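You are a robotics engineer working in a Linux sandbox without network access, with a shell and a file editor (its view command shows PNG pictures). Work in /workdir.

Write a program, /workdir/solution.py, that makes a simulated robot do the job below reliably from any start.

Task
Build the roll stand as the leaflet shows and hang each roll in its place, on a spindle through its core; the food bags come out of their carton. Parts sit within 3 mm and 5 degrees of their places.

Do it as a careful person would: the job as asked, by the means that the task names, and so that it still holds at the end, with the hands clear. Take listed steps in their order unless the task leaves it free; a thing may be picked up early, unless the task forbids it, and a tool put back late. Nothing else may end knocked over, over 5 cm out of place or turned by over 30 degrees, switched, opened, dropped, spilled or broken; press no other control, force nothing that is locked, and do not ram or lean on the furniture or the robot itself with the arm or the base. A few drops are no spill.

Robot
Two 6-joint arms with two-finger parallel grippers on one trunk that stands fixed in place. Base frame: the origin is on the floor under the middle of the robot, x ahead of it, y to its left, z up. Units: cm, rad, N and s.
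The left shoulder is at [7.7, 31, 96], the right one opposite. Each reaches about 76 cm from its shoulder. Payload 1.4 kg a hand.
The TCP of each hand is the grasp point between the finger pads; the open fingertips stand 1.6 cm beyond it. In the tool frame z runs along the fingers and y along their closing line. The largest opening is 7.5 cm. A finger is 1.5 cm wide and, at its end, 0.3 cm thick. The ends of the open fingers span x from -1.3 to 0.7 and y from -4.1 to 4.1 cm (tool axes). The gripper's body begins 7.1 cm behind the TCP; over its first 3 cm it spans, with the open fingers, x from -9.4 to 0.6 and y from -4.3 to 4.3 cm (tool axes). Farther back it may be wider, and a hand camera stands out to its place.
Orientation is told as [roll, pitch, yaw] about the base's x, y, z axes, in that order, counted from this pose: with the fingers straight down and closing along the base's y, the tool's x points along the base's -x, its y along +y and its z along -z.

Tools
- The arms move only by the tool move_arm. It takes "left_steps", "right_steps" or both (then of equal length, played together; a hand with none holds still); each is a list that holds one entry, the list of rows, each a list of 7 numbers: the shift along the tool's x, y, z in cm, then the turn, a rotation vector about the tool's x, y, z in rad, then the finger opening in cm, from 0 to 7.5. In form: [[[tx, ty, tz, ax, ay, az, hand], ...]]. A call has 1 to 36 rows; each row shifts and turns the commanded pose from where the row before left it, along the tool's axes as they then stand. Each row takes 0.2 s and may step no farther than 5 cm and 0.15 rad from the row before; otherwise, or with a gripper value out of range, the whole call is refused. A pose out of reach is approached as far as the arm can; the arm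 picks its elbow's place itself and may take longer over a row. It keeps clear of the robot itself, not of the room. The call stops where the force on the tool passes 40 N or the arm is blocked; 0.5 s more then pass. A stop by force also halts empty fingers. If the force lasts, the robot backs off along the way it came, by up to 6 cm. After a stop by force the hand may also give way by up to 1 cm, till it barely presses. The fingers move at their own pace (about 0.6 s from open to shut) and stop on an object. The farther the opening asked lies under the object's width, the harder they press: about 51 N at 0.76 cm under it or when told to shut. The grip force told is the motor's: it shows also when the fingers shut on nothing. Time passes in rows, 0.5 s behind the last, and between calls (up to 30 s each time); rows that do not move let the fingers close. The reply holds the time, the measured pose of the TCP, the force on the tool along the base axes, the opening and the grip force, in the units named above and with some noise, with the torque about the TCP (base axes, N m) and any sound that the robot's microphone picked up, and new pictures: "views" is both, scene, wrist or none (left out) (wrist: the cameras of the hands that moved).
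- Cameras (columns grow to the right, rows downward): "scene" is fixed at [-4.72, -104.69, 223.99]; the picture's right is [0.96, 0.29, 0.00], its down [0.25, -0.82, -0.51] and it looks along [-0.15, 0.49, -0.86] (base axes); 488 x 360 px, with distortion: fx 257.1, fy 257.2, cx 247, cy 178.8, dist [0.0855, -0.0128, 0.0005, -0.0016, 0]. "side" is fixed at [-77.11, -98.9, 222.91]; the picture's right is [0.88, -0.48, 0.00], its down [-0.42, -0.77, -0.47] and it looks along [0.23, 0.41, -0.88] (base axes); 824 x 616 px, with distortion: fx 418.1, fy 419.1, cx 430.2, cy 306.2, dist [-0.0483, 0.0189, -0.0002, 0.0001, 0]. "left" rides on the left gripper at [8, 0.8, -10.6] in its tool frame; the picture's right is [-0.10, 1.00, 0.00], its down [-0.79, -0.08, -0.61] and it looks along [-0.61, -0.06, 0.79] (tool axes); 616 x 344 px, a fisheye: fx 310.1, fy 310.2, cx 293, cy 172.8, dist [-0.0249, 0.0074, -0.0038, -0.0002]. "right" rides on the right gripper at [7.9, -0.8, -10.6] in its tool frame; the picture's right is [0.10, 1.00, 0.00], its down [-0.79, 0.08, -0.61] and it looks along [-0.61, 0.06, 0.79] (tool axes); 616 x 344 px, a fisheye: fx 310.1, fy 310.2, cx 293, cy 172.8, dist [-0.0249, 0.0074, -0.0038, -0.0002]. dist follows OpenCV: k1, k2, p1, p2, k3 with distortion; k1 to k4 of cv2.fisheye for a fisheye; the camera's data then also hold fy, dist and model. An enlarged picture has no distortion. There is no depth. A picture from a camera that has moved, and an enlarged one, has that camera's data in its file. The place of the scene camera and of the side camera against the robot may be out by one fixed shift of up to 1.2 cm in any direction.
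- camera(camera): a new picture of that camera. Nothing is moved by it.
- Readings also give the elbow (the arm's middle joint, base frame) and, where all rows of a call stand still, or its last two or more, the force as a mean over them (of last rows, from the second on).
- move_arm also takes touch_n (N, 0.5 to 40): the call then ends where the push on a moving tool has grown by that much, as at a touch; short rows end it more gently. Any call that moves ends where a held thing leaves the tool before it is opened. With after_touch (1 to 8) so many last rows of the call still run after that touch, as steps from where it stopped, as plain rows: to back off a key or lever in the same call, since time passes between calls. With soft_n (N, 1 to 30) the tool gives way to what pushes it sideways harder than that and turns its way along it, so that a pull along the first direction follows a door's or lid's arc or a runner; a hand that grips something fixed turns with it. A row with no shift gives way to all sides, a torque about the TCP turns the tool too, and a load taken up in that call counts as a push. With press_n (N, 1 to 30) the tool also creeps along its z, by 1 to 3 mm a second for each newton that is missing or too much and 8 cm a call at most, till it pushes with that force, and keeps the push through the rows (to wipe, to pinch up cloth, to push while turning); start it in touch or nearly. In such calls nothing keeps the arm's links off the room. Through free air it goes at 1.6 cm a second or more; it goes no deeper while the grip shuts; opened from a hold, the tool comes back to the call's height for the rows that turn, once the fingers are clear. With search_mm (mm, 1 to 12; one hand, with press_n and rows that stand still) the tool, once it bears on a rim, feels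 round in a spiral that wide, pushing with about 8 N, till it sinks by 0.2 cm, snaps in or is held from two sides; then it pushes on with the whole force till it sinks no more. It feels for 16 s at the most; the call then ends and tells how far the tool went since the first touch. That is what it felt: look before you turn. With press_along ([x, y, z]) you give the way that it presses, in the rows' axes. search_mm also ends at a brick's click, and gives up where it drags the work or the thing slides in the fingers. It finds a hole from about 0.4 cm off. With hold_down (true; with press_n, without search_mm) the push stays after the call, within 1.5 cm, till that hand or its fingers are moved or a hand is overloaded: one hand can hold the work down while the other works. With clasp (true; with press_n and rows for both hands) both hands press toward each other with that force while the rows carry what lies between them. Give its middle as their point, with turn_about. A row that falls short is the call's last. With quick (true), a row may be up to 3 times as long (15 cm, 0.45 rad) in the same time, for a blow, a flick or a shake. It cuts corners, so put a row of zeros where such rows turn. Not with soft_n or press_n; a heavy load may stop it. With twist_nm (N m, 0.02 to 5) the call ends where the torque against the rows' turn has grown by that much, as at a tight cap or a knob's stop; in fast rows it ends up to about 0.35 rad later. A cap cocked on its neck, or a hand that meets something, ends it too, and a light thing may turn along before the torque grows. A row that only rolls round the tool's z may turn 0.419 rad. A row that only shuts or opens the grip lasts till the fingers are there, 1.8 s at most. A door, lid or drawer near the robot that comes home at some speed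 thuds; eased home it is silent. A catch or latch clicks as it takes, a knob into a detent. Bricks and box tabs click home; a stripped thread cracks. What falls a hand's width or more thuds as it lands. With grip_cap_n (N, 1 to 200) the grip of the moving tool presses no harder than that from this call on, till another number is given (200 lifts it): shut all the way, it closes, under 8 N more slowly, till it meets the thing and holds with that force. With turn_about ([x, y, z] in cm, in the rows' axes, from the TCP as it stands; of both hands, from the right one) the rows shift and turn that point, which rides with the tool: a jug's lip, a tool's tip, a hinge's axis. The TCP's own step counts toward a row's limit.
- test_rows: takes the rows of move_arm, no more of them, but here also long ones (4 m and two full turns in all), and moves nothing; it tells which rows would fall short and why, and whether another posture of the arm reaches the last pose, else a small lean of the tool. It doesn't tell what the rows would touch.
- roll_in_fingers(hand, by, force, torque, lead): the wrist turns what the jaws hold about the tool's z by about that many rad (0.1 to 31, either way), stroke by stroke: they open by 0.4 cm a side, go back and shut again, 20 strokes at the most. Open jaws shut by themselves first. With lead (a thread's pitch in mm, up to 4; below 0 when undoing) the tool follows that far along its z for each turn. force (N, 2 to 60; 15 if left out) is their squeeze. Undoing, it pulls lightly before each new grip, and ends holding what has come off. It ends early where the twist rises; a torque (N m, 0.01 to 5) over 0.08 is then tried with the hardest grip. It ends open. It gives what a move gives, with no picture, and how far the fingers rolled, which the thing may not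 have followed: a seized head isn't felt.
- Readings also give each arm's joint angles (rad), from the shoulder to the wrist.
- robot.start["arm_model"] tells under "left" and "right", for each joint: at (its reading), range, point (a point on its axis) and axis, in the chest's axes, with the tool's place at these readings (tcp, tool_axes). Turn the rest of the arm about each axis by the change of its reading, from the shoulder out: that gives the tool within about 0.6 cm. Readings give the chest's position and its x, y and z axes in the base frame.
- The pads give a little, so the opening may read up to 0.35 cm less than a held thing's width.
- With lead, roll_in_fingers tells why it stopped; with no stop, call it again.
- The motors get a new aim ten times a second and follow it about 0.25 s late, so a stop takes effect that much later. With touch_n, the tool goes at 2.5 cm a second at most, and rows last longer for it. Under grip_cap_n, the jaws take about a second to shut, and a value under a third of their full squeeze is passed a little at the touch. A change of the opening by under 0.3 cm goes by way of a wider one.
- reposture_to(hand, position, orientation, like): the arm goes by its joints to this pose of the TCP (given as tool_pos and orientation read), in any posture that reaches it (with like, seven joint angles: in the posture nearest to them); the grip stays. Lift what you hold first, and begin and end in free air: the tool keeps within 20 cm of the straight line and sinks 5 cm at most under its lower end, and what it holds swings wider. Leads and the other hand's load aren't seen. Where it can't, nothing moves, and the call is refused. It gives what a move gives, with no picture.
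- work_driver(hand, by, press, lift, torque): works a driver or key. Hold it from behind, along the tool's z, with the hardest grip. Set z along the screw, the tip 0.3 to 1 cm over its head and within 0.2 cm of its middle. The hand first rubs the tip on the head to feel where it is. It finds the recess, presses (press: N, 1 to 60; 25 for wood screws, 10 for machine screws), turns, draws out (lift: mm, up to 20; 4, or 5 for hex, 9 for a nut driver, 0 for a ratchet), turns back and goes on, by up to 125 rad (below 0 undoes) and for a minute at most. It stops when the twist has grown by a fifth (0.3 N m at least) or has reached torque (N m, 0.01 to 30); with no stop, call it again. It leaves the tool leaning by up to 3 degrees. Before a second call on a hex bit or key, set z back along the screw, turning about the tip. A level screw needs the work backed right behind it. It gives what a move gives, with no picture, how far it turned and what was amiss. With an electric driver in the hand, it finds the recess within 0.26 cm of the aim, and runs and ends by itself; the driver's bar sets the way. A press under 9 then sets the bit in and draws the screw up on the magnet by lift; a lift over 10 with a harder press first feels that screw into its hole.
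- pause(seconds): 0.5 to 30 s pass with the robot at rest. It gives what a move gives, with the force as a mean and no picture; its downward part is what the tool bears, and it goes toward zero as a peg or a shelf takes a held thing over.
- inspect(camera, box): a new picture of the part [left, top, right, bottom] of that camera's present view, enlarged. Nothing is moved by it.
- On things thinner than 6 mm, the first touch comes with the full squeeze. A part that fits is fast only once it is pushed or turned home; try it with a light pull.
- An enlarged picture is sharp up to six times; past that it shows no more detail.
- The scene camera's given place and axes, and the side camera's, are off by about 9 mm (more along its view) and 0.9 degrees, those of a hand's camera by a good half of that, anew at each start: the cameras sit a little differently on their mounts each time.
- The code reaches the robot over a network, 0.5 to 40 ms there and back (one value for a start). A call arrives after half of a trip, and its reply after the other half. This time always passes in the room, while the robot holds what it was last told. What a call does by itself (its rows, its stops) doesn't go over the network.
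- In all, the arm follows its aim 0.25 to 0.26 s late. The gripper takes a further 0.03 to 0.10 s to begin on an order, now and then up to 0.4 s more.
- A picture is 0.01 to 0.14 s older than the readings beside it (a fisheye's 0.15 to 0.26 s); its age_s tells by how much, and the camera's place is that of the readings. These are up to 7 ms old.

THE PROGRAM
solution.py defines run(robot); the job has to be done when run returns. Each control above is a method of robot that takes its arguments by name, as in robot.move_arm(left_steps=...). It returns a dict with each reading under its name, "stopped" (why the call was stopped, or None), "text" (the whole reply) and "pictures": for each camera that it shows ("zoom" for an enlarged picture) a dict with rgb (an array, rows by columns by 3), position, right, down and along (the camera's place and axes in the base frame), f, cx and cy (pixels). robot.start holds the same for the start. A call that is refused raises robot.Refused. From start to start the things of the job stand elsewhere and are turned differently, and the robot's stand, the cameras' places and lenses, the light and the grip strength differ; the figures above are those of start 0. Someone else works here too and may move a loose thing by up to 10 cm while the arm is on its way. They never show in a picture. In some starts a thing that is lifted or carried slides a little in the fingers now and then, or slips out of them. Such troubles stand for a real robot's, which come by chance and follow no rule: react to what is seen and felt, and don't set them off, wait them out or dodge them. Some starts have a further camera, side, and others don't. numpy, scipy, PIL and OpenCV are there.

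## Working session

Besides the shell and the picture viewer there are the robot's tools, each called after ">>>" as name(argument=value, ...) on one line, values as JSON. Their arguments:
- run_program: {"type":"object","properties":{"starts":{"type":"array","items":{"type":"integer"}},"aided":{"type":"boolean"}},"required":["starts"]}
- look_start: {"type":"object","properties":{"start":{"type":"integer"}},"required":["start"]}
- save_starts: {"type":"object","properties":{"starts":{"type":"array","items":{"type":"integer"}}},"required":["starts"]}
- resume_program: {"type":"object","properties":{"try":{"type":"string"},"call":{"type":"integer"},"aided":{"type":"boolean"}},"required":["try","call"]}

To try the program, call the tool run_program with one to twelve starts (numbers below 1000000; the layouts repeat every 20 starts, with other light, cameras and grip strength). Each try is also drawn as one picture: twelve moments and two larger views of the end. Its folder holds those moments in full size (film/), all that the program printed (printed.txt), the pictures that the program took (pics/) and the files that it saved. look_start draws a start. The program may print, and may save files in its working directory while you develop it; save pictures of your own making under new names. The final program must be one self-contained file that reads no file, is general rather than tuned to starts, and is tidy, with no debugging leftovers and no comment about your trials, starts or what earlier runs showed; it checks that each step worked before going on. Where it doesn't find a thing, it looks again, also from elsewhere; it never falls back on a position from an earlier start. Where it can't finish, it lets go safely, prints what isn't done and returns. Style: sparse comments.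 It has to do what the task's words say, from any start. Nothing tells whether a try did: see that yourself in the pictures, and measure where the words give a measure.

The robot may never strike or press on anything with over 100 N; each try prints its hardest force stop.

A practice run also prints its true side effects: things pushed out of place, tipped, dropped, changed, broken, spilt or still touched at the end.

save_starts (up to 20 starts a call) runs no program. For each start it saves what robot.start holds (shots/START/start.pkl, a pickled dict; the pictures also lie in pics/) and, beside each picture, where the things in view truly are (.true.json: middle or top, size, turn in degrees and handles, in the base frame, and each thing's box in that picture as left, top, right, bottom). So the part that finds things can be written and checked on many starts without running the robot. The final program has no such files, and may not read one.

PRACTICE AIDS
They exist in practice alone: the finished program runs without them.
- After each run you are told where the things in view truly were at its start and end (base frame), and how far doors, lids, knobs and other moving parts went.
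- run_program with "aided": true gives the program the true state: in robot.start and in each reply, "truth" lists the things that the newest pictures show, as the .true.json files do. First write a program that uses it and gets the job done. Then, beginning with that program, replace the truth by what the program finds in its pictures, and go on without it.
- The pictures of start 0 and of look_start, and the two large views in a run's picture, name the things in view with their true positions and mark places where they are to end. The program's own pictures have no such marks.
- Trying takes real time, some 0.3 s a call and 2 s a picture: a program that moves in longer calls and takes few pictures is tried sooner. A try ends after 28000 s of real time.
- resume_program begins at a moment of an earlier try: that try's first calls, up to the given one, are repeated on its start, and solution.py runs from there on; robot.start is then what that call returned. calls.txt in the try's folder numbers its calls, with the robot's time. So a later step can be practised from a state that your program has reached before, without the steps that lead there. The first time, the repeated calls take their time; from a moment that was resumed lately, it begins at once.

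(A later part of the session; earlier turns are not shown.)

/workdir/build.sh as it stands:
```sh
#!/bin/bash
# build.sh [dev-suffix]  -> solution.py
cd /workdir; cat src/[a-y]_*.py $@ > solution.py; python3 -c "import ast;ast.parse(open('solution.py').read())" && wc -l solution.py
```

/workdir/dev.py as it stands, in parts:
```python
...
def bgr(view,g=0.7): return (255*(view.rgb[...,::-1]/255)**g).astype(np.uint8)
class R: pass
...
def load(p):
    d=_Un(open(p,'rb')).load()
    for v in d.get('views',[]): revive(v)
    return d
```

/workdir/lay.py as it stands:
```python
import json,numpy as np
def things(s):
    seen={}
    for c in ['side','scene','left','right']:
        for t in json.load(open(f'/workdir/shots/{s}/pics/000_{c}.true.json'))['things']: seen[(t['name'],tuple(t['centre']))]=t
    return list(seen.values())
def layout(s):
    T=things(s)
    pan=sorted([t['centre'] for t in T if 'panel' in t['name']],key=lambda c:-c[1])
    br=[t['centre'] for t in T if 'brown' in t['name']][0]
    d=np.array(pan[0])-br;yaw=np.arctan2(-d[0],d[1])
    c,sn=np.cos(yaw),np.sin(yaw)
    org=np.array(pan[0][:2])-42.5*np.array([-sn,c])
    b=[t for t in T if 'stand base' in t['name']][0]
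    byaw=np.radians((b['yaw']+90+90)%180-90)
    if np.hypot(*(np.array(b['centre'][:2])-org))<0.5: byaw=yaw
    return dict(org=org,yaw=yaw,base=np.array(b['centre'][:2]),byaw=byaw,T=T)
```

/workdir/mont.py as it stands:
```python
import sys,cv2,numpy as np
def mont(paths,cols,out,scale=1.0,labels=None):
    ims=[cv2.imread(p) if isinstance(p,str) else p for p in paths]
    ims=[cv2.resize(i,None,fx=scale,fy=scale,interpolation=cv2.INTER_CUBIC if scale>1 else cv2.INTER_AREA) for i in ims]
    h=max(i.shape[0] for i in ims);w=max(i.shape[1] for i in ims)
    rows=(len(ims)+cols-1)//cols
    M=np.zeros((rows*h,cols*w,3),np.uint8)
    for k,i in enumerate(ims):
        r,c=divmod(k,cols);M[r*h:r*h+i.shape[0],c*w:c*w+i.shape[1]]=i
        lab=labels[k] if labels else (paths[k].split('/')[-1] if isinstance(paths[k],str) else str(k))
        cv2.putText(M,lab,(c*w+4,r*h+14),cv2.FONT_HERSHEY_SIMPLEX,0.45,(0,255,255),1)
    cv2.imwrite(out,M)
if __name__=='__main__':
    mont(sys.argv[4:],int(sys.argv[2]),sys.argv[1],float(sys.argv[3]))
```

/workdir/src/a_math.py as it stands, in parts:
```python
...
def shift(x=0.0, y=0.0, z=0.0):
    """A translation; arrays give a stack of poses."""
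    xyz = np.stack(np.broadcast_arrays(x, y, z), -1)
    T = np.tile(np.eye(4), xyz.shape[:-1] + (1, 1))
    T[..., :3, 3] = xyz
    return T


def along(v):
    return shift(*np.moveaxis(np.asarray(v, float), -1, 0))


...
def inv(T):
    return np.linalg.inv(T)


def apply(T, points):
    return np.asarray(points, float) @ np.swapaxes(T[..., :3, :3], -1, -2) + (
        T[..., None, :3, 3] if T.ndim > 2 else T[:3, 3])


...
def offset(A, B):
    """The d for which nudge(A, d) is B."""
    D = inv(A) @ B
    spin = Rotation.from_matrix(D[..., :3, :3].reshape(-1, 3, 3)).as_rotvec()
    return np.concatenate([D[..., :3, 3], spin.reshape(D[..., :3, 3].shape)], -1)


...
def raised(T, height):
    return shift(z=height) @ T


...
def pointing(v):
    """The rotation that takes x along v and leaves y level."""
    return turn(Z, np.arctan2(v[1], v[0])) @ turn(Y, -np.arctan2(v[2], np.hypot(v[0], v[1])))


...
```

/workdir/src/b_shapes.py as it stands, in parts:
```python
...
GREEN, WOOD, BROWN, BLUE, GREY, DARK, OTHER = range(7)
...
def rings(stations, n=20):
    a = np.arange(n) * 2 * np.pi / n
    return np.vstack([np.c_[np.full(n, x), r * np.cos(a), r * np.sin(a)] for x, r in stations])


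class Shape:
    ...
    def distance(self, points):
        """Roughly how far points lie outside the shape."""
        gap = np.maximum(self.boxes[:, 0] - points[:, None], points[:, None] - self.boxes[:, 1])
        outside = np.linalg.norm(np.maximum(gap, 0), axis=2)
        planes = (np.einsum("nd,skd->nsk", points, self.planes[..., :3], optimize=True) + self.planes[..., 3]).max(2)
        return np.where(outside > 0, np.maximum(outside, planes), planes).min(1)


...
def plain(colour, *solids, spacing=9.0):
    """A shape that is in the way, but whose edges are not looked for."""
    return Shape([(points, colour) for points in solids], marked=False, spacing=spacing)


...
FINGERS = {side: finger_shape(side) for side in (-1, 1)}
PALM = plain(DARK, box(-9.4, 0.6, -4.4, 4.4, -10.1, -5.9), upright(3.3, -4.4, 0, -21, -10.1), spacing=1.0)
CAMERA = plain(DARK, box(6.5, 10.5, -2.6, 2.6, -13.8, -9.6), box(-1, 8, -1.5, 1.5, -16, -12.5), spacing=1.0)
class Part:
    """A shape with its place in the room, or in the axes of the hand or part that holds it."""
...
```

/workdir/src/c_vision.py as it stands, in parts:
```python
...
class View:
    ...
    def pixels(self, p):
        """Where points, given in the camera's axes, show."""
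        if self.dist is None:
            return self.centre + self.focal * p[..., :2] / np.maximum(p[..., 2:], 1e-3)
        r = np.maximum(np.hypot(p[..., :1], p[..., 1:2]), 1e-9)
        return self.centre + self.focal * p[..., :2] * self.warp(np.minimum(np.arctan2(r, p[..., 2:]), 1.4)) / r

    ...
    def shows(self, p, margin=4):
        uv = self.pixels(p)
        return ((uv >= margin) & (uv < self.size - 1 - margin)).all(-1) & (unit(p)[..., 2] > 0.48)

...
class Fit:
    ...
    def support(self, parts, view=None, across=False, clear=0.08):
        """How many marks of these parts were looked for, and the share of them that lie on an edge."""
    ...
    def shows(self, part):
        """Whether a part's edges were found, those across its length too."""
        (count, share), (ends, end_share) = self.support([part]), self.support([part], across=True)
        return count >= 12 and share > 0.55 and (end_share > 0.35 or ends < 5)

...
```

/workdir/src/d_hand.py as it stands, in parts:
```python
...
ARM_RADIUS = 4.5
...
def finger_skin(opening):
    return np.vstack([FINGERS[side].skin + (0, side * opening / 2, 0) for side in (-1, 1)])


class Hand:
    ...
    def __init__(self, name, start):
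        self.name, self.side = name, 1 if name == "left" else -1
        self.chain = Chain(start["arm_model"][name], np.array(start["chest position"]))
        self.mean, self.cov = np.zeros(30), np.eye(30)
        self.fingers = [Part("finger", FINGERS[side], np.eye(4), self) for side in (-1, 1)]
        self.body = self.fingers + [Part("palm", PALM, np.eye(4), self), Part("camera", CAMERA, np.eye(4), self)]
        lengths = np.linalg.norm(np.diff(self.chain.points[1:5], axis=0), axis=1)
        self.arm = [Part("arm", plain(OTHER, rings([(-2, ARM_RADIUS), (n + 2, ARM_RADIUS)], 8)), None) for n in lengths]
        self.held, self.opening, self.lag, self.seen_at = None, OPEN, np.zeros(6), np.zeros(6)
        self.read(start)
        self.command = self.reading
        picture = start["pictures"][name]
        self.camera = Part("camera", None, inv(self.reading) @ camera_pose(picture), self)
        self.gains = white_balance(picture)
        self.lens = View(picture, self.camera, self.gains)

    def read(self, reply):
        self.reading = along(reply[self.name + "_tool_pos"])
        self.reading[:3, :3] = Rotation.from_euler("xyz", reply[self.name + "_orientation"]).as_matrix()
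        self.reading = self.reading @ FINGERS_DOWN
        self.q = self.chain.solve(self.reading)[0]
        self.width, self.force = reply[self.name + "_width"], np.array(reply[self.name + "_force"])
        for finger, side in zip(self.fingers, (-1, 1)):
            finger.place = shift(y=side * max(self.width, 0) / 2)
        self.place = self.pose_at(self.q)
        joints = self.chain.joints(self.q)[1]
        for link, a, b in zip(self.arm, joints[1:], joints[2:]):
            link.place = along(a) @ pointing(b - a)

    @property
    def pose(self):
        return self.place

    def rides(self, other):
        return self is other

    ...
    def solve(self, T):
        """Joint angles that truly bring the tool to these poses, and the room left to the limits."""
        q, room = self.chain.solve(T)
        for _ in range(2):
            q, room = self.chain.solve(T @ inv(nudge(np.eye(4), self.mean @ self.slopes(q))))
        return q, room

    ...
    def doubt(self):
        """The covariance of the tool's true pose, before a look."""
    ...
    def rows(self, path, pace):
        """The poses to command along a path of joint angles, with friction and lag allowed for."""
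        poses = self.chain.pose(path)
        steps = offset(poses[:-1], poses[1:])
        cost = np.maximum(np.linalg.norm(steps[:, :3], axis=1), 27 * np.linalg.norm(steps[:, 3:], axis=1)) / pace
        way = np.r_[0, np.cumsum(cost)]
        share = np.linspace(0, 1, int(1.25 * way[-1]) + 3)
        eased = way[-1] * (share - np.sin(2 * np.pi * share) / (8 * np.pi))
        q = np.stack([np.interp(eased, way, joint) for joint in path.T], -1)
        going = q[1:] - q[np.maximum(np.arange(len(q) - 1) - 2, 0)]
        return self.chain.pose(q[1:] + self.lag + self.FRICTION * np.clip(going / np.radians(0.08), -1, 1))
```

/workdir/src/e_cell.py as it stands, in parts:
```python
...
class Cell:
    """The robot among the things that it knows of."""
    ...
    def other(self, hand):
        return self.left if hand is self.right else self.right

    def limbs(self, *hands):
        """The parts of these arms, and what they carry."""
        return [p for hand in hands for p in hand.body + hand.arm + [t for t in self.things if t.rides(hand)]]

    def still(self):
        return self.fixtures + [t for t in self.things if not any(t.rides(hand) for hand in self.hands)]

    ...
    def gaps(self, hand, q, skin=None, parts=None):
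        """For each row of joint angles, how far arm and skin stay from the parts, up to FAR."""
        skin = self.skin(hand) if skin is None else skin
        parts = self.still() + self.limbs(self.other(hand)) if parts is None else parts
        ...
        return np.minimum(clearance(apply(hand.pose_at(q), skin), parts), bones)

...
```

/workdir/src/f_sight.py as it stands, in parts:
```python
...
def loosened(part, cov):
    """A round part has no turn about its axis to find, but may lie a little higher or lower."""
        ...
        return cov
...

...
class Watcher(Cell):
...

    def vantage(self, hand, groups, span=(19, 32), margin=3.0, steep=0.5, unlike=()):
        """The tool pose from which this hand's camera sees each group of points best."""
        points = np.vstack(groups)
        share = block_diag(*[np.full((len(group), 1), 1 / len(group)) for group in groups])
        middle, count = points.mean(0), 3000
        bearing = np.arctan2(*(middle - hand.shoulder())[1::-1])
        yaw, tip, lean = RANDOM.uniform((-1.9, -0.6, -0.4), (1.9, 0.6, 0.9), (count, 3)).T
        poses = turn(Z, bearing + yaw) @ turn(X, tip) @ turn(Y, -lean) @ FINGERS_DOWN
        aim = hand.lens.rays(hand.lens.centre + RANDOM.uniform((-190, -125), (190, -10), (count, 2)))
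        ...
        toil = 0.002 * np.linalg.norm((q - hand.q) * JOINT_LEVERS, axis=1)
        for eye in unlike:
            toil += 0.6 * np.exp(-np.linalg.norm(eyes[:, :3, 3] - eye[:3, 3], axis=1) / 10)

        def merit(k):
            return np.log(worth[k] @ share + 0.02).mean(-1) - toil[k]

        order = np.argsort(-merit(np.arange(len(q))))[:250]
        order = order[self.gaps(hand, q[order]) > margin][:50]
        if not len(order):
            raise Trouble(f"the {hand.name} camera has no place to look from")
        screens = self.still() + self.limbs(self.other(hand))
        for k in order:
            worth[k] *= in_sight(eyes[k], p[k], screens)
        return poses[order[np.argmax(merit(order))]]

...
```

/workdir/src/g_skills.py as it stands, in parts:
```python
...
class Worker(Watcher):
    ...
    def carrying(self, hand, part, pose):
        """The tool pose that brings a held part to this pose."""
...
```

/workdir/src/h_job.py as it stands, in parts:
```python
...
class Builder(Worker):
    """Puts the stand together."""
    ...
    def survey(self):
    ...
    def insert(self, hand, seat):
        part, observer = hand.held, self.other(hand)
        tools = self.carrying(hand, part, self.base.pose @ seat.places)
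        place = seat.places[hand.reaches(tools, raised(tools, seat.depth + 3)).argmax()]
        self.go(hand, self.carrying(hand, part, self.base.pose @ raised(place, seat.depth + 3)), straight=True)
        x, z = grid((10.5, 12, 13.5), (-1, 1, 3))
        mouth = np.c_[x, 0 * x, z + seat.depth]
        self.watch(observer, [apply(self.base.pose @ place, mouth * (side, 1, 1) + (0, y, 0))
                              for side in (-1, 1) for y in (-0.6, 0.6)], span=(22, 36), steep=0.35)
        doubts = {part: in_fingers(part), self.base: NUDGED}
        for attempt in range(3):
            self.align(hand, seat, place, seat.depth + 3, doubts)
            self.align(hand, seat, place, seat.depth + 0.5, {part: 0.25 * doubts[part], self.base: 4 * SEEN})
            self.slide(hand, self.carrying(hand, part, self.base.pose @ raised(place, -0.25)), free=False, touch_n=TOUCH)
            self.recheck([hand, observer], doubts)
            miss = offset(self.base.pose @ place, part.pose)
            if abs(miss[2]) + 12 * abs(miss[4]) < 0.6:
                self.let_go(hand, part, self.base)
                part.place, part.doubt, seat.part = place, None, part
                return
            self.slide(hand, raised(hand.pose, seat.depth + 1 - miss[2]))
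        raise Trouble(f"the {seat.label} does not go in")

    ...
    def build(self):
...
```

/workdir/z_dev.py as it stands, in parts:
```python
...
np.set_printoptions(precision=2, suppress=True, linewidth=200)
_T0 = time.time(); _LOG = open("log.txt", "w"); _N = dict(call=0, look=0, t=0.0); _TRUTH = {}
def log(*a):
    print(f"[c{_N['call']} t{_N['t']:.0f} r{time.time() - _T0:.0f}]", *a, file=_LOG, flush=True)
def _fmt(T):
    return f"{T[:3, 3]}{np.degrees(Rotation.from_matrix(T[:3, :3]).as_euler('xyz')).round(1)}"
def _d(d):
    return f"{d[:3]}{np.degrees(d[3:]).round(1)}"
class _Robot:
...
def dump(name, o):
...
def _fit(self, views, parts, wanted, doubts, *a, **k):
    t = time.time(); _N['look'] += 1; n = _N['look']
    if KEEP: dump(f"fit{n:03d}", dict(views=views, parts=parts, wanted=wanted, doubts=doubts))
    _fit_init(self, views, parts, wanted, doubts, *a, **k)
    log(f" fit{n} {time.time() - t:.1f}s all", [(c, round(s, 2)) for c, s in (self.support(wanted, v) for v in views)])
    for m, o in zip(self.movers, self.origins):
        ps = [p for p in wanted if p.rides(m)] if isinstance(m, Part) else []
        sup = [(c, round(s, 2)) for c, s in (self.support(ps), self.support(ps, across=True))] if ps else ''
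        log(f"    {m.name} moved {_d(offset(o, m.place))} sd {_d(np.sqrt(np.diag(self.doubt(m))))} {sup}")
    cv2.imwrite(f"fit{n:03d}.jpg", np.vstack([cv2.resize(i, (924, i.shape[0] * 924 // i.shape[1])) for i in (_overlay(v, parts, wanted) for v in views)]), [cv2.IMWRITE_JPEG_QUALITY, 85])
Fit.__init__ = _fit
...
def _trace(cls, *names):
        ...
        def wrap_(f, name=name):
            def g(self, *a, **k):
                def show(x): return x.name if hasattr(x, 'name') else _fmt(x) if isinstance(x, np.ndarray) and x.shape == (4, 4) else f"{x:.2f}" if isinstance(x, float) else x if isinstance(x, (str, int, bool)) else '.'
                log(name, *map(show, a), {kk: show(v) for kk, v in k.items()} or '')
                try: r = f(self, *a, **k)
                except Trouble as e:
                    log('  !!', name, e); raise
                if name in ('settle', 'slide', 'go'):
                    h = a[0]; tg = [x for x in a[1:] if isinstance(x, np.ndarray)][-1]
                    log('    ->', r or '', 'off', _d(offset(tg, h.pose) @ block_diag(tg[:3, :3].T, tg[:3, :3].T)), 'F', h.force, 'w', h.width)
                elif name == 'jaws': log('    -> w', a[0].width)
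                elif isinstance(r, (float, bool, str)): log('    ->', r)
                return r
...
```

>>> resume_program(try="013_start3", call=35)

```text
start 3: the program ran to its end; ended at 88 s after 8 calls; force stops 0; side effects: rs cheek1 is still touched; picture: runs/016_start3/film.png
truly, at the start (base frame, cm): roll stand base middle [51.7, 2.3, 76.1], turned -88.0 degrees; slotted side panel middle [49.9, 44.8, 80.9], turned 2.0 degrees; notched tie rail middle [50.2, 37.2, 77.1], turned 2.0 degrees; slotted side panel middle [50.1, 41.0, 80.9], turned 2.0 degrees; notched tie rail middle [50.4, 33.4, 77.1], turned 2.0 degrees; roll spindle middle [50.5, 30.1, 76.5], turned 2.0 degrees; white food bag roll middle [48.0, -38.6, 77.0], turned 2.0 degrees; roll spindle middle [50.7, 26.8, 76.5], turned 2.0 degrees; blue cling film roll middle [52.8, -23.7, 76.5], turned 2.0 degrees; roll spindle middle [50.8, 23.5, 76.5], turned 2.0 degrees; brown baking paper roll middle [52.5, -16.4, 76.9], turned 2.0 degrees; roll spindle middle [51.0, 20.2, 76.5], turned 2.0 degrees; silver foil roll middle [53.1, -31.0, 76.5], turned 2.0 degrees; opened carton middle [53.7, -38.3, 78.3], turned -88.0 degrees; green parts board middle [62.2, 2.8, 75.1], turned -88.0 degrees
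truly, at the end (base frame, cm): roll stand base middle [51.7, 2.3, 76.1], turned -88.0 degrees; slotted side panel middle [49.9, 44.8, 80.9], turned 2.0 degrees; notched tie rail middle [50.2, 37.2, 77.1], turned 2.0 degrees; slotted side panel middle [52.3, -8.8, 83.9], turned 2.0 degrees; notched tie rail middle [50.4, 33.4, 77.1], turned 2.0 degrees; roll spindle middle [50.5, 30.1, 76.5], turned 2.0 degrees; white food bag roll middle [48.0, -38.6, 77.0], turned 2.0 degrees; roll spindle middle [50.7, 26.8, 76.5], turned 2.0 degrees; blue cling film roll middle [52.8, -23.7, 76.5], turned 2.0 degrees; roll spindle middle [50.8, 23.5, 76.5], turned 2.0 degrees; brown baking paper roll middle [52.5, -16.4, 76.9], turned 2.0 degrees; roll spindle middle [51.0, 20.2, 76.5], turned 2.0 degrees; silver foil roll middle [53.1, -31.0, 76.5], turned 2.0 degrees; opened carton middle [53.7, -38.3, 78.3], turned -88.0 degrees; green parts board middle [62.2, 2.8, 75.1], turned -88.0 degrees; roll stand leaflet middle [81.0, -18.4, 88.0], turned -88.0 degrees
[0.819, 1.075, 0.0, 0.822, 0.824, 2.002, 0.745] [48.12, -8.8, 83.33]
(0, 0, 0) row 6, 7, 8, 9, 10, 11, 12, 13, 14, 15, 16, 17, 18, 19, 20, 21, 22, 23, 24, 25 (row 6: the arm would meet the other arm; short by 0.5 cm and 0.0 rad; another posture of the arm reaches the last pose)
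(0, 2, 0) 
(0, 5, 0) 
(-3, 0, 0) 
[56.54, -23.76, 91.2]
(0, 0, 0) 
[56.47, -26.79, 94.13]
(0, 0, 0)
```

```bash
cd /workdir && cat > t_gap2.py <<'E'
from dev import *
d=load('runs/013_start3/fit036.pkl')
L,Rh=[m for m in d['doubts'] if isinstance(m,Hand)]
ims=[]
for v,h in zip(d['views'],(Rh,L)):
    im=cv2.resize(bgr(v,0.5),None,fx=1.6,fy=1.6,interpolation=cv2.INTER_CUBIC)
    for s,col in ((finger_skin(h.width),(0,255,0)),(PALM.skin,(0,255,255)),(CAMERA.skin,(0,0,255))):
        p=apply(inv(v.pose)@h.pose,s);uv=v.pixels(p)[v.shows(p)]
        for u in uv: cv2.circle(im,tuple((u*1.6).astype(int)),1,col,-1)
    ims.append(im)
cv2.imwrite('v/a.png',np.vstack(ims))
E
python3 t_gap2.py
```

```text
(no output)
```

View /workdir/v/a.png

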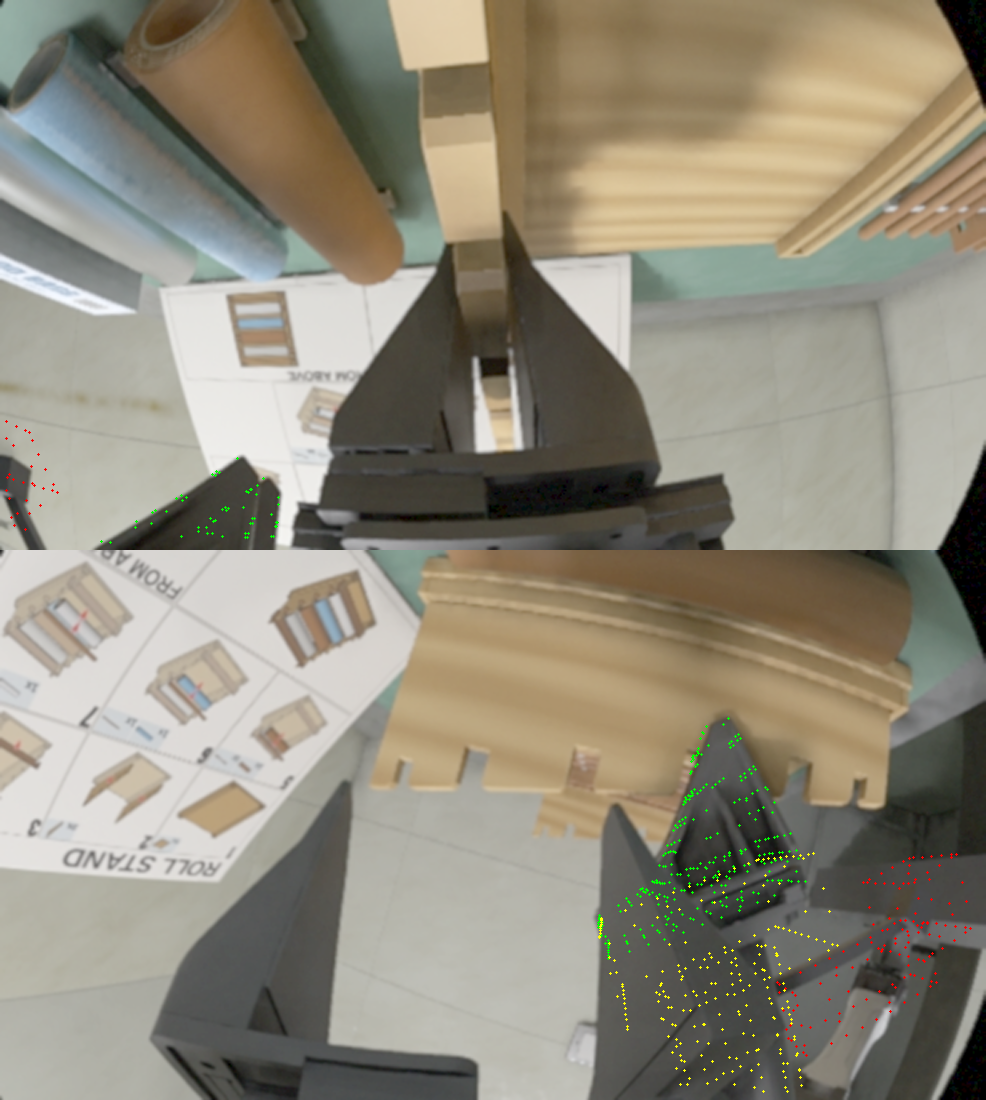

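```bash
cd /workdir && cat > t_coll2.py <<'E'
from dev import *
import collections
r=R();r.start=pickle.load(open('shots/0/start.pkl','rb'));c=Cell(r);L,Rh=c.hands
D,_=pickle.load(open('coll.pkl','rb'))
d=load('runs/013_start3/fit036.pkl');a,b=[m for m in d['doubts'] if isinstance(m,Hand)]
D.append((raised(a.reading,-1.8),b.reading,1.0,7.5))
FAR=15
def parts(h,T,w): return {'f':[Part('f',FINGERS[s],T@shift(y=s*w/2)) for s in(-1,1)],'p':[Part('p',PALM,T)],'c':[Part('c',CAMERA,T)]}
rows=[]
for T,Rr,wl,wr in D:
    A,B=parts(L,T,wl),parts(Rh,Rr,wr);out={}
    for i in A:
        for j in B:
            out[i+j]=min(min(q.shape.distance(apply(inv(q.pose)@p.pose,p.shape.skin)).min(),p.shape.distance(apply(inv(p.pose)@q.pose,q.shape.skin)).min()) for p in A[i] for q in B[j])
    for h,TT,O,tag in((L,T,B,'L'),(Rh,Rr,A,'R')):
        bones=h.bones(h.chain.solve(TT)[0])
        for j in O: out['b'+tag+j]=min(q.shape.distance(apply(inv(q.pose),bones)).min() for q in O[j])-4.5
    out['bb']=cdist(L.bones(L.chain.solve(T)[0]),Rh.bones(Rh.chain.solve(Rr)[0])).min()-9
    k=min(out,key=out.get);rows.append((k,out[k],wl))
print(rows[-1],{k:round(v,1) for k,v in out.items()})
for w in (True,False):
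  res=collections.defaultdict(list)
  for k,v,wl in rows[:-1]:
    if (wl>5)==w: res[k].append(v)
  for k,v in res.items(): print(w,k,len(v),np.percentile(v,[0,10,50,90,100]))
E
python3 t_coll2.py
```

```text
('bLf', np.float64(1.5805573586880586), 1.0) {'ff': np.float64(5.6), 'fp': np.float64(10.4), 'fc': np.float64(18.4), 'pf': np.float64(4.4), 'pp': np.float64(7.5), 'pc': np.float64(16.0), 'cf': np.float64(11.5), 'cp': np.float64(13.6), 'cc': np.float64(21.0), 'bLf': np.float64(1.6), 'bLp': np.float64(3.6), 'bLc': np.float64(13.2), 'bRf': np.float64(14.2), 'bRp': np.float64(11.6), 'bRc': np.float64(17.0), 'bb': np.float64(8.2)}
True ff 15 [-0.79 -0.73 -0.49  0.8   0.94]
True bLf 21 [-2.73 -2.4   0.3   1.4   1.73]
True bLp 5 [-2.2  -2.18 -0.75 -0.09  0.2 ]
True fp 13 [-2.04 -1.99 -1.4  -0.22  0.29]
True pp 10 [-2.07 -2.07 -1.83 -0.16  0.6 ]
True cf 2 [-0.48 -0.4  -0.07  0.26  0.35]
True pf 15 [-2.09 -2.01 -1.61 -0.5  -0.05]
True bRf 7 [-3.29 -2.77 -1.54 -0.73  0.42]
True bRp 5 [-0.95 -0.53  0.69  1.56  1.61]
True cp 3 [-1.76 -1.67 -1.31 -1.24 -1.22]
True fc 7 [-1.84 -1.7  -1.28  0.11  0.29]
True bb 9 [-0.09 -0.01  0.56  1.28  1.62]
True bRc 2 [-4.48 -4.31 -3.6  -2.89 -2.72]
False bLc 24 [-4.71 -4.52 -3.42  0.08  0.47]
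False pf 7 [-2.1  -2.09 -2.03 -1.58 -1.07]
False bRp 7 [-3.73 -3.05 -1.85  0.24  0.85]
False bRc 1 [-4.31 -4.31 -4.31 -4.31 -4.31]
False bLf 10 [-3.35 -2.34 -1.1  -0.28  1.38]
False fp 2 [-2.06 -2.06 -2.05 -2.05 -2.05]
False bRf 2 [-1.71 -1.66 -1.43 -1.2  -1.14]
False pp 12 [-2.08 -2.03 -1.72 -0.73  0.84]
False bLp 6 [-2.18 -2.05 -1.28 -0.68 -0.55]
False cc 3 [-1.9  -1.85 -1.66 -1.47 -1.42]
False bb 2 [0.9  0.94 1.09 1.25 1.28]
False cp 1 [-1.06 -1.06 -1.06 -1.06 -1.06]
```

```bash
cd /workdir
python3 - <<'E'
p='src/d_hand.py';s=open(p).read()
s=s.replace('''        lengths = np.linalg.norm(np.diff(self.chain.points[1:5], axis=0), axis=1)
        self.arm = [Part("arm", plain(OTHER, rings([(-2, ARM_RADIUS), (n + 2, ARM_RADIUS)], 8)), None) for n in lengths]
''','''        lengths = np.linalg.norm(np.diff(self.chain.points[1:], axis=0), axis=1)
        self.links = [plain(OTHER, rings([(-3, ARM_RADIUS), (n + 3, ARM_RADIUS)], 8)) for n in lengths]
''')
s=s.replace('''        joints = self.chain.joints(self.q)[1]
        for link, a, b in zip(self.arm, joints[1:], joints[2:]):
            link.place = along(a) @ pointing(b - a)
''','''        self.arm = self.arm_at(self.q)

    def arm_at(self, q):
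        joints = self.chain.joints(q)[1]
        return [Part("arm", link, along(a) @ pointing(b - a)) for link, a, b in zip(self.links, joints[1:], joints[2:])]

    def ghost(self, pose):
        """The arm and the gripper as they will stand with the tool at this pose."""
        return self.arm_at(self.solve(pose)[0]) + [Part(part.name, part.shape, pose @ part.place) for part in self.body]
''')
s=s.replace('''        return self.chain.pose(q[1:] + self.lag + self.FRICTION * np.clip(going / np.radians(0.08), -1, 1))''','''        q = q[1:] + self.lag + self.FRICTION * np.clip(going / np.radians(0.08), -1, 1)
        return self.chain.pose(np.clip(q, self.chain.limits[:, 0] + 0.004, self.chain.limits[:, 1] - 0.004))''')
open(p,'w').write(s)
p='src/f_sight.py';s=open(p).read()
s=s.replace("steep=0.5, unlike=()):","steep=0.5, unlike=(), avoid=()):")
s=s.replace('''        order = order[self.gaps(hand, q[order]) > margin][:50]
''','''        order = order[self.gaps(hand, q[order], parts=self.limbs(self.other(hand)) + list(avoid)) > 4]
        order = order[self.gaps(hand, q[order], parts=self.still()) > margin][:50]
''')
s=s.replace("[:250]\n","[:400]\n")
open(p,'w').write(s)
p='src/h_job.py';s=open(p).read()
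s=s.replace("span=(22, 36), steep=0.35)","span=(22, 36), steep=0.35,\n                   avoid=hand.ghost(self.carrying(hand, part, self.base.pose @ place)))")
open(p,'w').write(s)
p='z_dev.py';s=open(p).read()
a=s.index('    log(f" fit{n}');b=s.index('    cv2.imwrite(f"fit')
s=s[:a]+'''    log(f" fit{n} {time.time() - t:.1f}s", *[f"{c}:{s:.2f}" for c, s in (self.support(wanted, v) for v in views)])
    for m, o in zip(self.movers, self.origins):
        ps = [p for p in wanted if p.rides(m)] if isinstance(m, Part) else []
        sup = ' '.join(f"{c}:{s:.2f}" for c, s in (self.support(ps), self.support(ps, across=True))) if ps else ''
        minor = isinstance(m, Part) and m.doubt is not None and np.allclose(doubts[m], loosened(m, m.doubt))
        log(f"    {'~' if minor else '*'}{m.name} {_d(offset(o, m.place))} sd {_d(np.sqrt(np.diag(self.doubt(m))))} {sup}")
'''+s[b:]
s=s.replace('''def _fmt(T):
    return f"{T[:3, 3]}{np.degrees(Rotation.from_matrix(T[:3, :3]).as_euler('xyz')).round(1)}"
def _d(d):
    return f"{d[:3]}{np.degrees(d[3:]).round(1)}"''','''def _v(v, n=2): return ','.join(f"{round(float(x), n) + 0:g}" for x in v)
def _fmt(T):
    return f"({_v(T[:3, 3], 1)}|{_v(np.degrees(Rotation.from_matrix(T[:3, :3]).as_euler('xyz')), 0)})"
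def _d(d):
    return f"({_v(d[:3])}|{_v(np.degrees(d[3:]), 1)})"''')
s=s.replace("'F', h.force,","'F', _v(h.force, 0),")
s=s.replace('''print(f"[c{_N['call']} t{_N['t']:.0f} r{time.time() - _T0:.0f}]",''','''print(f"c{_N['call']}",''')
s=s.replace("_T0 = time.time();","import warnings; warnings.filterwarnings('ignore')\n_T0 = time.time();")
open(p,'w').write(s)
E
cat > lg.py <<'E'
"""lg.py run_glob level [from_call [to_call]]: level 0 = steps, 1 = +fits/moves summary, 2 = +main movers, 3 = all"""
import sys,glob,re
a=sys.argv;lv=int(a[2]);lo=int(a[3]) if len(a)>3 else 0;hi=int(a[4]) if len(a)>4 else 9999
for f in sorted(glob.glob(f'runs/{a[1]}/log.txt')):
    print('==',f);out=[];c=0
    for l in open(f):
        l=l.rstrip();m=re.match(r'c(\d+) (.*)',l)
        if m: c=int(m[1]);t=m[2]
        else: t=l
        if not lo<=c<=hi: continue
        w=t.split()[0] if t.split() else ''
        k=3 if w.startswith('~') else 2 if w.startswith('*') or w in('settle','try_place','jaws') else 1 if re.match(r'fit\d',w) or w in('slide','go','watch','recheck','align','park','calibrate','close_on','let_go','scan') else None if w=='->' else 0
        if not m and (l.startswith('  ') or l.startswith('Trace')): k=3 if 'line' not in l or ', in g' in l else 0
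        if k is None:
            if last<=lv and out and not (lw=='settle'): out[-1]+=' '+t.strip()
            continue
        last,lw=k,w
        if k<=lv: out.append(f'{c} {t.strip()}'[:230])
    print('\n'.join(out))
E
cat > z_run.py <<'E'
_trace(Builder,'go','park','calibrate','find_board','watch','slide','settle','jaws','find','scan','try_place','close_on','take','let_go','insert','align','drag','fill','recheck')
_lg=Builder.let_go
def _l(self,hand,part,*a,**k):
    log('RELEASE',part.name,_fmt(inv(self.base.pose)@part.pose),_d(offset(np.eye(4),inv(self.base.pose)@part.pose)),'F',_v(hand.force,0));_lg(self,hand,part,*a,**k)
Builder.let_go=_l
KEEP=False
def run(robot):
    c=Builder(_Robot(robot))
    try:
        c.survey()
        for t in c.things[8:]: log(t.name,_fmt(t.place))
        c.build()
    except Exception as e: log(traceback.format_exc());print(repr(e))
    dump('cell',dict(cell=c))
    print([s.label for s in c.seats if s.part],_N['call'],_N['t'],round(time.time()-_T0))
E
./build.sh z_dev.py z_run.py
```

```text
1755 solution.py
```

>>> run_program(starts=[1,3,7,15])

```text
start 1: the program ran to its end; ended at 135 s after 77 calls; force stops 0; side effects: rs cheek1 is still touched; picture: runs/017_start1/film.png
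truly, at the start (base frame, cm): roll stand base middle [42.8, 6.2, 76.1], turned -87.0 degrees; slotted side panel middle [40.6, 48.6, 80.9], turned 3.0 degrees; notched tie rail middle [41.0, 41.0, 77.1], turned 3.0 degrees; slotted side panel middle [40.8, 44.8, 80.9], turned 3.0 degrees; notched tie rail middle [41.2, 37.2, 77.1], turned 3.0 degrees; roll spindle middle [41.4, 33.9, 76.5], turned 3.0 degrees; white food bag roll middle [39.4, -34.8, 77.0], turned 3.0 degrees; roll spindle middle [41.5, 30.6, 76.5], turned 3.0 degrees; blue cling film roll middle [44.1, -19.9, 76.5], turned 3.0 degrees; roll spindle middle [41.7, 27.3, 76.5], turned 3.0 degrees; brown baking paper roll middle [43.7, -12.6, 76.9], turned 3.0 degrees; roll spindle middle [41.9, 24.0, 76.5], turned 3.0 degrees; silver foil roll middle [39.7, -27.4, 76.5], turned 2.0 degrees; green parts board middle [53.3, 6.7, 75.1], turned -87.0 degrees; opened carton middle [45.1, -34.5, 78.3], turned -87.0 degrees
truly, at the end (base frame, cm): roll stand base middle [42.8, 6.2, 76.1], turned -87.0 degrees; slotted side panel middle [40.6, 48.6, 80.9], turned 3.0 degrees; notched tie rail middle [41.0, 41.0, 77.1], turned 3.0 degrees; slotted side panel middle [43.4, -5.2, 84.1], turned 3.0 degrees; notched tie rail middle [41.2, 37.2, 77.1], turned 3.0 degrees; roll spindle middle [41.4, 33.9, 76.5], turned 3.0 degrees; white food bag roll middle [39.4, -34.8, 77.0], turned 3.0 degrees; roll spindle middle [41.5, 30.6, 76.5], turned 3.0 degrees; blue cling film roll middle [44.1, -19.9, 76.5], turned 3.0 degrees; roll spindle middle [41.7, 27.3, 76.5], turned 3.0 degrees; brown baking paper roll middle [43.7, -12.6, 76.9], turned 3.0 degrees; roll spindle middle [41.9, 24.0, 76.5], turned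 3.0 degrees; silver foil roll middle [39.7, -27.4, 76.5], turned 2.0 degrees; green parts board middle [53.3, 6.7, 75.1], turned -87.0 degrees; opened carton middle [45.1, -34.5, 78.3], turned -87.0 degrees; roll stand leaflet middle [72.2, -14.4, 88.0], turned -87.0 degrees
Trouble('the right panel does not go in')
[] 77 134.8 213

start 3: the program ran to its end; ended at 137 s after 78 calls; force stops 0; side effects: rs cheek1 is still touched; picture: runs/017_start3/film.png
truly, at the start (base frame, cm): roll stand base middle [51.7, 2.3, 76.1], turned -88.0 degrees; slotted side panel middle [49.9, 44.8, 80.9], turned 2.0 degrees; notched tie rail middle [50.2, 37.2, 77.1], turned 2.0 degrees; slotted side panel middle [50.1, 41.0, 80.9], turned 2.0 degrees; notched tie rail middle [50.4, 33.4, 77.1], turned 2.0 degrees; roll spindle middle [50.5, 30.1, 76.5], turned 2.0 degrees; white food bag roll middle [48.0, -38.6, 77.0], turned 2.0 degrees; roll spindle middle [50.7, 26.8, 76.5], turned 2.0 degrees; blue cling film roll middle [52.8, -23.7, 76.5], turned 2.0 degrees; roll spindle middle [50.8, 23.5, 76.5], turned 2.0 degrees; brown baking paper roll middle [52.5, -16.4, 76.9], turned 2.0 degrees; roll spindle middle [51.0, 20.2, 76.5], turned 2.0 degrees; silver foil roll middle [53.1, -31.0, 76.5], turned 2.0 degrees; opened carton middle [53.7, -38.3, 78.3], turned -88.0 degrees; green parts board middle [62.2, 2.8, 75.1], turned -88.0 degrees
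truly, at the end (base frame, cm): roll stand base middle [51.7, 2.3, 76.1], turned -88.0 degrees; slotted side panel middle [49.9, 44.8, 80.9], turned 2.0 degrees; notched tie rail middle [50.2, 37.2, 77.1], turned 2.0 degrees; slotted side panel middle [52.1, -8.7, 83.9], turned 2.0 degrees; notched tie rail middle [50.4, 33.4, 77.1], turned 2.0 degrees; roll spindle middle [50.5, 30.1, 76.5], turned 2.0 degrees; white food bag roll middle [48.0, -38.6, 77.0], turned 2.0 degrees; roll spindle middle [50.7, 26.8, 76.5], turned 2.0 degrees; blue cling film roll middle [52.8, -23.7, 76.5], turned 2.0 degrees; roll spindle middle [50.8, 23.5, 76.5], turned 2.0 degrees; brown baking paper roll middle [52.5, -16.4, 76.9], turned 2.0 degrees; roll spindle middle [51.0, 20.2, 76.5], turned 2.0 degrees; silver foil roll middle [53.1, -31.0, 76.5], turned 2.0 degrees; opened carton middle [53.7, -38.3, 78.3], turned -88.0 degrees; green parts board middle [62.2, 2.8, 75.1], turned -88.0 degrees; roll stand leaflet middle [81.0, -18.4, 88.0], turned -88.0 degrees
Trouble('the right panel does not go in')
[] 78 137.1 209

start 7: the program ran to its end; ended at 154 s after 80 calls; force stops 0; side effects: rs cheek1 is still touched; picture: runs/017_start7/film.png
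truly, at the start (base frame, cm): roll stand base middle [51.8, -13.6, 76.1], turned -89.0 degrees; slotted side panel middle [50.9, 28.9, 80.9], turned 1.0 degrees; notched tie rail middle [51.1, 21.3, 77.1], turned 1.0 degrees; slotted side panel middle [51.0, 25.1, 80.9], turned 1.0 degrees; notched tie rail middle [51.1, 17.5, 77.1], turned 1.0 degrees; roll spindle middle [51.2, 14.2, 76.5], turned 1.0 degrees; white food bag roll middle [44.9, -64.0, 75.6], turned -178.0 degrees; roll spindle middle [51.3, 10.9, 76.5], turned 1.0 degrees; blue cling film roll middle [52.3, -39.7, 76.5], turned 1.0 degrees; roll spindle middle [51.4, 7.6, 76.5], turned 1.0 degrees; brown baking paper roll middle [52.2, -32.4, 76.9], turned 1.0 degrees; roll spindle middle [51.4, 4.3, 76.5], turned 1.0 degrees; silver foil roll middle [52.5, -47.0, 76.5], turned 1.0 degrees; opened carton middle [52.9, -54.3, 78.3], turned -89.0 degrees
truly, at the end (base frame, cm): roll stand base middle [51.8, -13.6, 76.1], turned -89.0 degrees; slotted side panel middle [50.9, 28.9, 80.9], turned 1.0 degrees; notched tie rail middle [51.1, 21.3, 77.1], turned 1.0 degrees; slotted side panel middle [52.4, -24.6, 83.9], turned 2.0 degrees; notched tie rail middle [51.1, 17.5, 77.1], turned 1.0 degrees; roll spindle middle [51.2, 14.2, 76.5], turned 1.0 degrees; white food bag roll middle [44.9, -64.0, 75.6], turned -178.0 degrees; roll spindle middle [51.3, 10.9, 76.5], turned 1.0 degrees; blue cling film roll middle [52.3, -39.7, 76.5], turned 1.0 degrees; roll spindle middle [51.4, 7.6, 76.5], turned 1.0 degrees; brown baking paper roll middle [52.2, -32.4, 76.9], turned 1.0 degrees; roll spindle middle [51.4, 4.3, 76.5], turned 1.0 degrees; silver foil roll middle [52.5, -47.0, 76.5], turned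 1.0 degrees; green parts board middle [62.3, -13.4, 75.1], turned -89.0 degrees; roll stand leaflet middle [80.6, -35.0, 88.0], turned -89.0 degrees; opened carton middle [52.9, -54.3, 78.3], turned -89.0 degrees
Trouble('the right panel does not go in')
[] 80 154.2 225

start 15: the program ran to its end; ended at 111 s after 57 calls; force stops 0; side effects: rs cheek1 is still touched; picture: runs/017_start15/film.png
truly, at the start (base frame, cm): roll stand base middle [46.9, -5.8, 76.1], turned -176.0 degrees; slotted side panel middle [48.7, 35.9, 80.9], turned 3.0 degrees; notched tie rail middle [49.0, 28.3, 77.1], turned 3.0 degrees; slotted side panel middle [48.9, 32.1, 80.9], turned 3.0 degrees; notched tie rail middle [49.2, 24.6, 77.1], turned 3.0 degrees; roll spindle middle [49.4, 21.2, 76.5], turned 3.0 degrees; white food bag roll middle [46.9, -47.4, 77.0], turned 3.0 degrees; roll spindle middle [56.2, 45.5, 74.1], turned 165.0 degrees; blue cling film roll middle [51.8, -32.6, 76.5], turned 3.0 degrees; roll spindle middle [49.7, 14.6, 76.5], turned 3.0 degrees; brown baking paper roll middle [51.4, -25.3, 76.9], turned 3.0 degrees; roll spindle middle [49.8, 11.3, 76.5], turned 3.0 degrees; silver foil roll middle [52.1, -39.9, 76.5], turned 3.0 degrees; green parts board middle [61.1, -6.0, 75.1], turned -87.0 degrees; opened carton middle [52.7, -47.2, 78.3], turned -87.0 degrees
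truly, at the end (base frame, cm): roll stand base middle [46.9, -5.8, 76.1], turned -176.0 degrees; slotted side panel middle [48.7, 35.9, 80.9], turned 3.0 degrees; notched tie rail middle [49.0, 28.3, 77.1], turned 3.0 degrees; slotted side panel middle [35.6, -6.5, 84.3], turned -86.0 degrees; notched tie rail middle [49.2, 24.6, 77.1], turned 3.0 degrees; roll spindle middle [49.4, 21.2, 76.5], turned 3.0 degrees; white food bag roll middle [46.9, -47.4, 77.0], turned 3.0 degrees; roll spindle middle [56.2, 45.5, 74.1], turned 165.0 degrees; blue cling film roll middle [51.8, -32.6, 76.5], turned 3.0 degrees; roll spindle middle [49.7, 14.6, 76.5], turned 3.0 degrees; brown baking paper roll middle [51.4, -25.3, 76.9], turned 3.0 degrees; roll spindle middle [49.8, 11.3, 76.5], turned 3.0 degrees; silver foil roll middle [52.1, -39.9, 76.5], turned 3.0 degrees; green parts board middle [61.1, -6.0, 75.1], turned -87.0 degrees; opened carton middle [52.7, -47.2, 78.3], turned -87.0 degrees
Trouble('the right panel does not go in')
[] 57 111.2 186
```

```bash
cd /workdir && python3 lg.py 017_start1 2 20 45 | cut -c1-170; grep -h reply runs/017*/log.txt | cut -c1-200
```

```text
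== runs/017_start1/log.txt
20 fit39 0.3s 613:0.98
20 *left (0.39,-0.04,-0.19|0.6,0.1,-0.3) sd (0.04,0.02,0.03|0.1,0.1,0.1)
20 *panel (-0.01,0.01,0.01|0,0,-0.1) sd (0.1,0.04,0.05|0.2,0.2,0.2) 56:0.98 26:1.00 -> True
20 jaws left 2.20 -> w 2.23
21 settle left (42,44.8,86.3|180,23,-177) 0.25
21 slide left (42,44.8,86.3|180,23,-177) ->  off (-0.09,-0.1,0.06|-0.2,0,0.1) F 0,0,0 w 2.23 ->  off (-0.09,-0.1,0.06|-0.2,0,0.1) F 0,0,0 w 2.23
22 slide left (42,44.8,81.8|180,23,-177) {'touch_n': 22} ->  off (0,0.08,0.07|0,0,0.2) F 1,0,2 w 2.23
23 settle left (42,44.8,81.6|180,23,-177) 0.20 5
23 slide left (42,44.8,81.6|180,23,-177) ->  off (0.11,-0.07,0.13|0.1,-0.1,-0.1) F 1,0,0 w 2.23 ->  off (0.11,-0.07,0.13|0.1,-0.1,-0.1) F 1,0,0 w 2.23
24 jaws left 0 {'grip_cap_n': 200} -> w 0.96
25 slide left (42.1,44.8,85.2|180,23,-177) {'touch_n': 30} ->  off (-0.56,-0.11,-0.86|0,1.2,0) F -2,0,-3 w 0.96
26 insert left panel
26 go left (45.1,-4.9,87.2|-180,23,-176) {'straight': True} ->  off (-0.25,-0.12,-0.16|0,0.6,-0.3) F -4,3,-2 w 0.96
28 watch right . {'span': '.', 'steep': '0.35', 'avoid': '.'}
28 go right (35,-18.7,85.1|151,9,-173) {'straight': False} ->  off (-0.01,-0.14,0.05|-0.3,-0.2,0.2) F 5,-1,1 w 7.5
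29 align left panel (0,-11.2,1.4|0,0,0) 4.40 .
29 settle left (45.1,-4.9,87.2|-180,23,-176) 0.40 14
29 slide left (45.1,-4.9,87.2|-180,23,-176) ->  off (0.04,-0.02,-0.08|-0.1,0,0.1) F 2,-2,-1 w 0.96 ->  off (0.04,-0.02,-0.08|-0.1,0,0.1) F 2,-2,-1 w 0.96
30 recheck . .
31 fit40 0.8s 439:0.85 967:0.90
31 *left (0.41,-0.03,0.29|-0.3,0.2,0.4) sd (0.05,0.07,0.04|0.1,0.1,0.1)
31 *right (0.12,-0.21,-0.25|0.1,-0.3,0.2) sd (0.05,0.05,0.05|0.1,0.1,0.1)
31 *panel (0.16,0.14,-0.05|0.9,-0.3,0) sd (0.07,0.06,0.04|0.4,0.2,0.2) 100:0.94 31:0.97
31 *base (0.04,-0.04,0|0.1,0.1,-0.2) sd (0.05,0.07,0.04|0.1,0.1,0.2) 402:0.92 77:0.95
31 align left panel (0,-11.2,1.4|0,0,0) 1.90 .
31 settle left (45,-5,84.7|-179,23,-176) 0.12 14
31 slide left (45,-5,84.7|-179,23,-176) ->  off (-0.12,-0.12,0.01|0.2,-0.1,-0.1) F 3,-3,-2 w 0.96
32 slide left (45,-5,84.7|-179,23,-176) ->  off (-0.11,-0.07,-0.16|0.2,-0.1,0) F 8,-8,-1 w 0.96
33 slide left (45,-5,84.7|-179,23,-176) ->  off (-0.08,-0.02,-0.21|0.2,0.1,-0.1) F -8,9,-3 w 0.96
34 slide left (45,-5,84.7|-179,23,-176) ->  off (0.27,-0.03,0.49|-0.5,0,0.2) F 9,-10,0 w 0.96
35 slide left (45,-5,84.7|-179,23,-176) ->  off (-0.01,0.03,-0.15|0,0.1,0.1) F -3,4,-3 w 0.96
36 slide left (45,-5,84.7|-179,23,-176) ->  off (0.03,0.09,-0.01|0.1,0.3,0.1) F -9,9,-4 w 0.96 ->  off (0.03,0.09,-0.01|0.1,0.3,0.1) F -9,9,-4 w 0.96
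37 recheck . .
38 fit41 0.7s 415:0.83 928:0.89
38 *left (-0.1,0.05,0.04|0,0,0) sd (0.04,0.05,0.03|0.1,0.1,0.1)
38 *right (0.03,0.03,-0.01|0,0,0) sd (0.04,0.04,0.03|0,0.1,0.1)
38 *panel (0.02,-0.01,-0.02|-0.1,-0.1,0) sd (0.06,0.04,0.04|0.3,0.2,0.2) 89:0.96 38:0.92
38 *base (0,-0.02,0.02|0,0,-0.1) sd (0.04,0.05,0.03|0.1,0.1,0.1) 368:0.91 73:0.90
38 slide left (45,-5.1,82.6|-179,23,-176) {'free': False, 'touch_n': 22} ->  off (-0.09,0.02,1.06|0.3,-0.9,0) F 3,-3,2 w 0.96
39 recheck . .
40 fit42 0.9s 405:0.84 897:0.89
40 *left (-0.02,-0.05,-0.06|0,0,0) sd (0.04,0.04,0.03|0.1,0.1,0.1)
40 *right (0.02,0.02,-0.01|0,0,0) sd (0.03,0.03,0.03|0,0.1,0.1)
40 *panel (0.14,-0.01,-0.04|-0.1,-1.5,0) sd (0.06,0.07,0.04|0.5,0.3,0.3) 82:0.97 40:0.94
40 *base (0,-0.01,0.03|0.1,0.1,0) sd (0.05,0.05,0.03|0.1,0.1,0.2) 385:0.91 70:0.87
40 slide left (44.9,-5,85.3|-179,24,-176) ->  off (0.05,0.22,-0.11|0.2,-0.1,0.1) F 10,-11,-1 w 0.94
41 align left panel (0,-11.2,1.4|0,0,0) 4.40 .
41 settle left (45,-5.1,87.3|-179,21,-176) 0.40 14
41 slide left (45,-5.1,87.3|-179,21,-176) ->  off (-0.09,-0.04,0.05|-0.3,-0.4,0) F -8,8,-4 w 0.94 ->  off (-0.09,-0.04,0.05|-0.3,-0.4,0) F -8,8,-4 w 0.94
42 recheck . .
43 fit43 0.9s 446:0.85 930:0.90
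43 *left (0.09,-0.05,-0.02|0,0,0.2) sd (0.04,0.05,0.03|0.1,0.1,0.1)
43 *right (-0.01,0.01,0|0,0,0) sd (0.03,0.03,0.03|0,0.1,0.1)
43 *panel (-0.03,0.08,0.01|0.6,0.1,-0.1) sd (0.06,0.06,0.04|0.5,0.2,0.3) 94:0.92 31:0.85
43 *base (0,0.04,-0.02|0,0,0.1) sd (0.05,0.06,0.04|0.1,0.1,0.2) 399:0.93 80:0.94
43 align left panel (0,-11.2,1.4|0,0,0) 1.90 .
43 settle left (45.1,-5,84.8|-179,21,-176) 0.12 14
43 slide left (45.1,-5,84.8|-179,21,-176) ->  off (0.16,-0.1,0.05|0.1,0.1,-0.1) F 9,-10,0 w 0.94
44 slide left (45.1,-5,84.8|-179,21,-176) ->  off (-0.13,0.04,-0.01|0,-0.1,-0.1) F 10,-10,0 w 0.94
45 slide left (45.1,-5,84.8|-179,21,-176)
```

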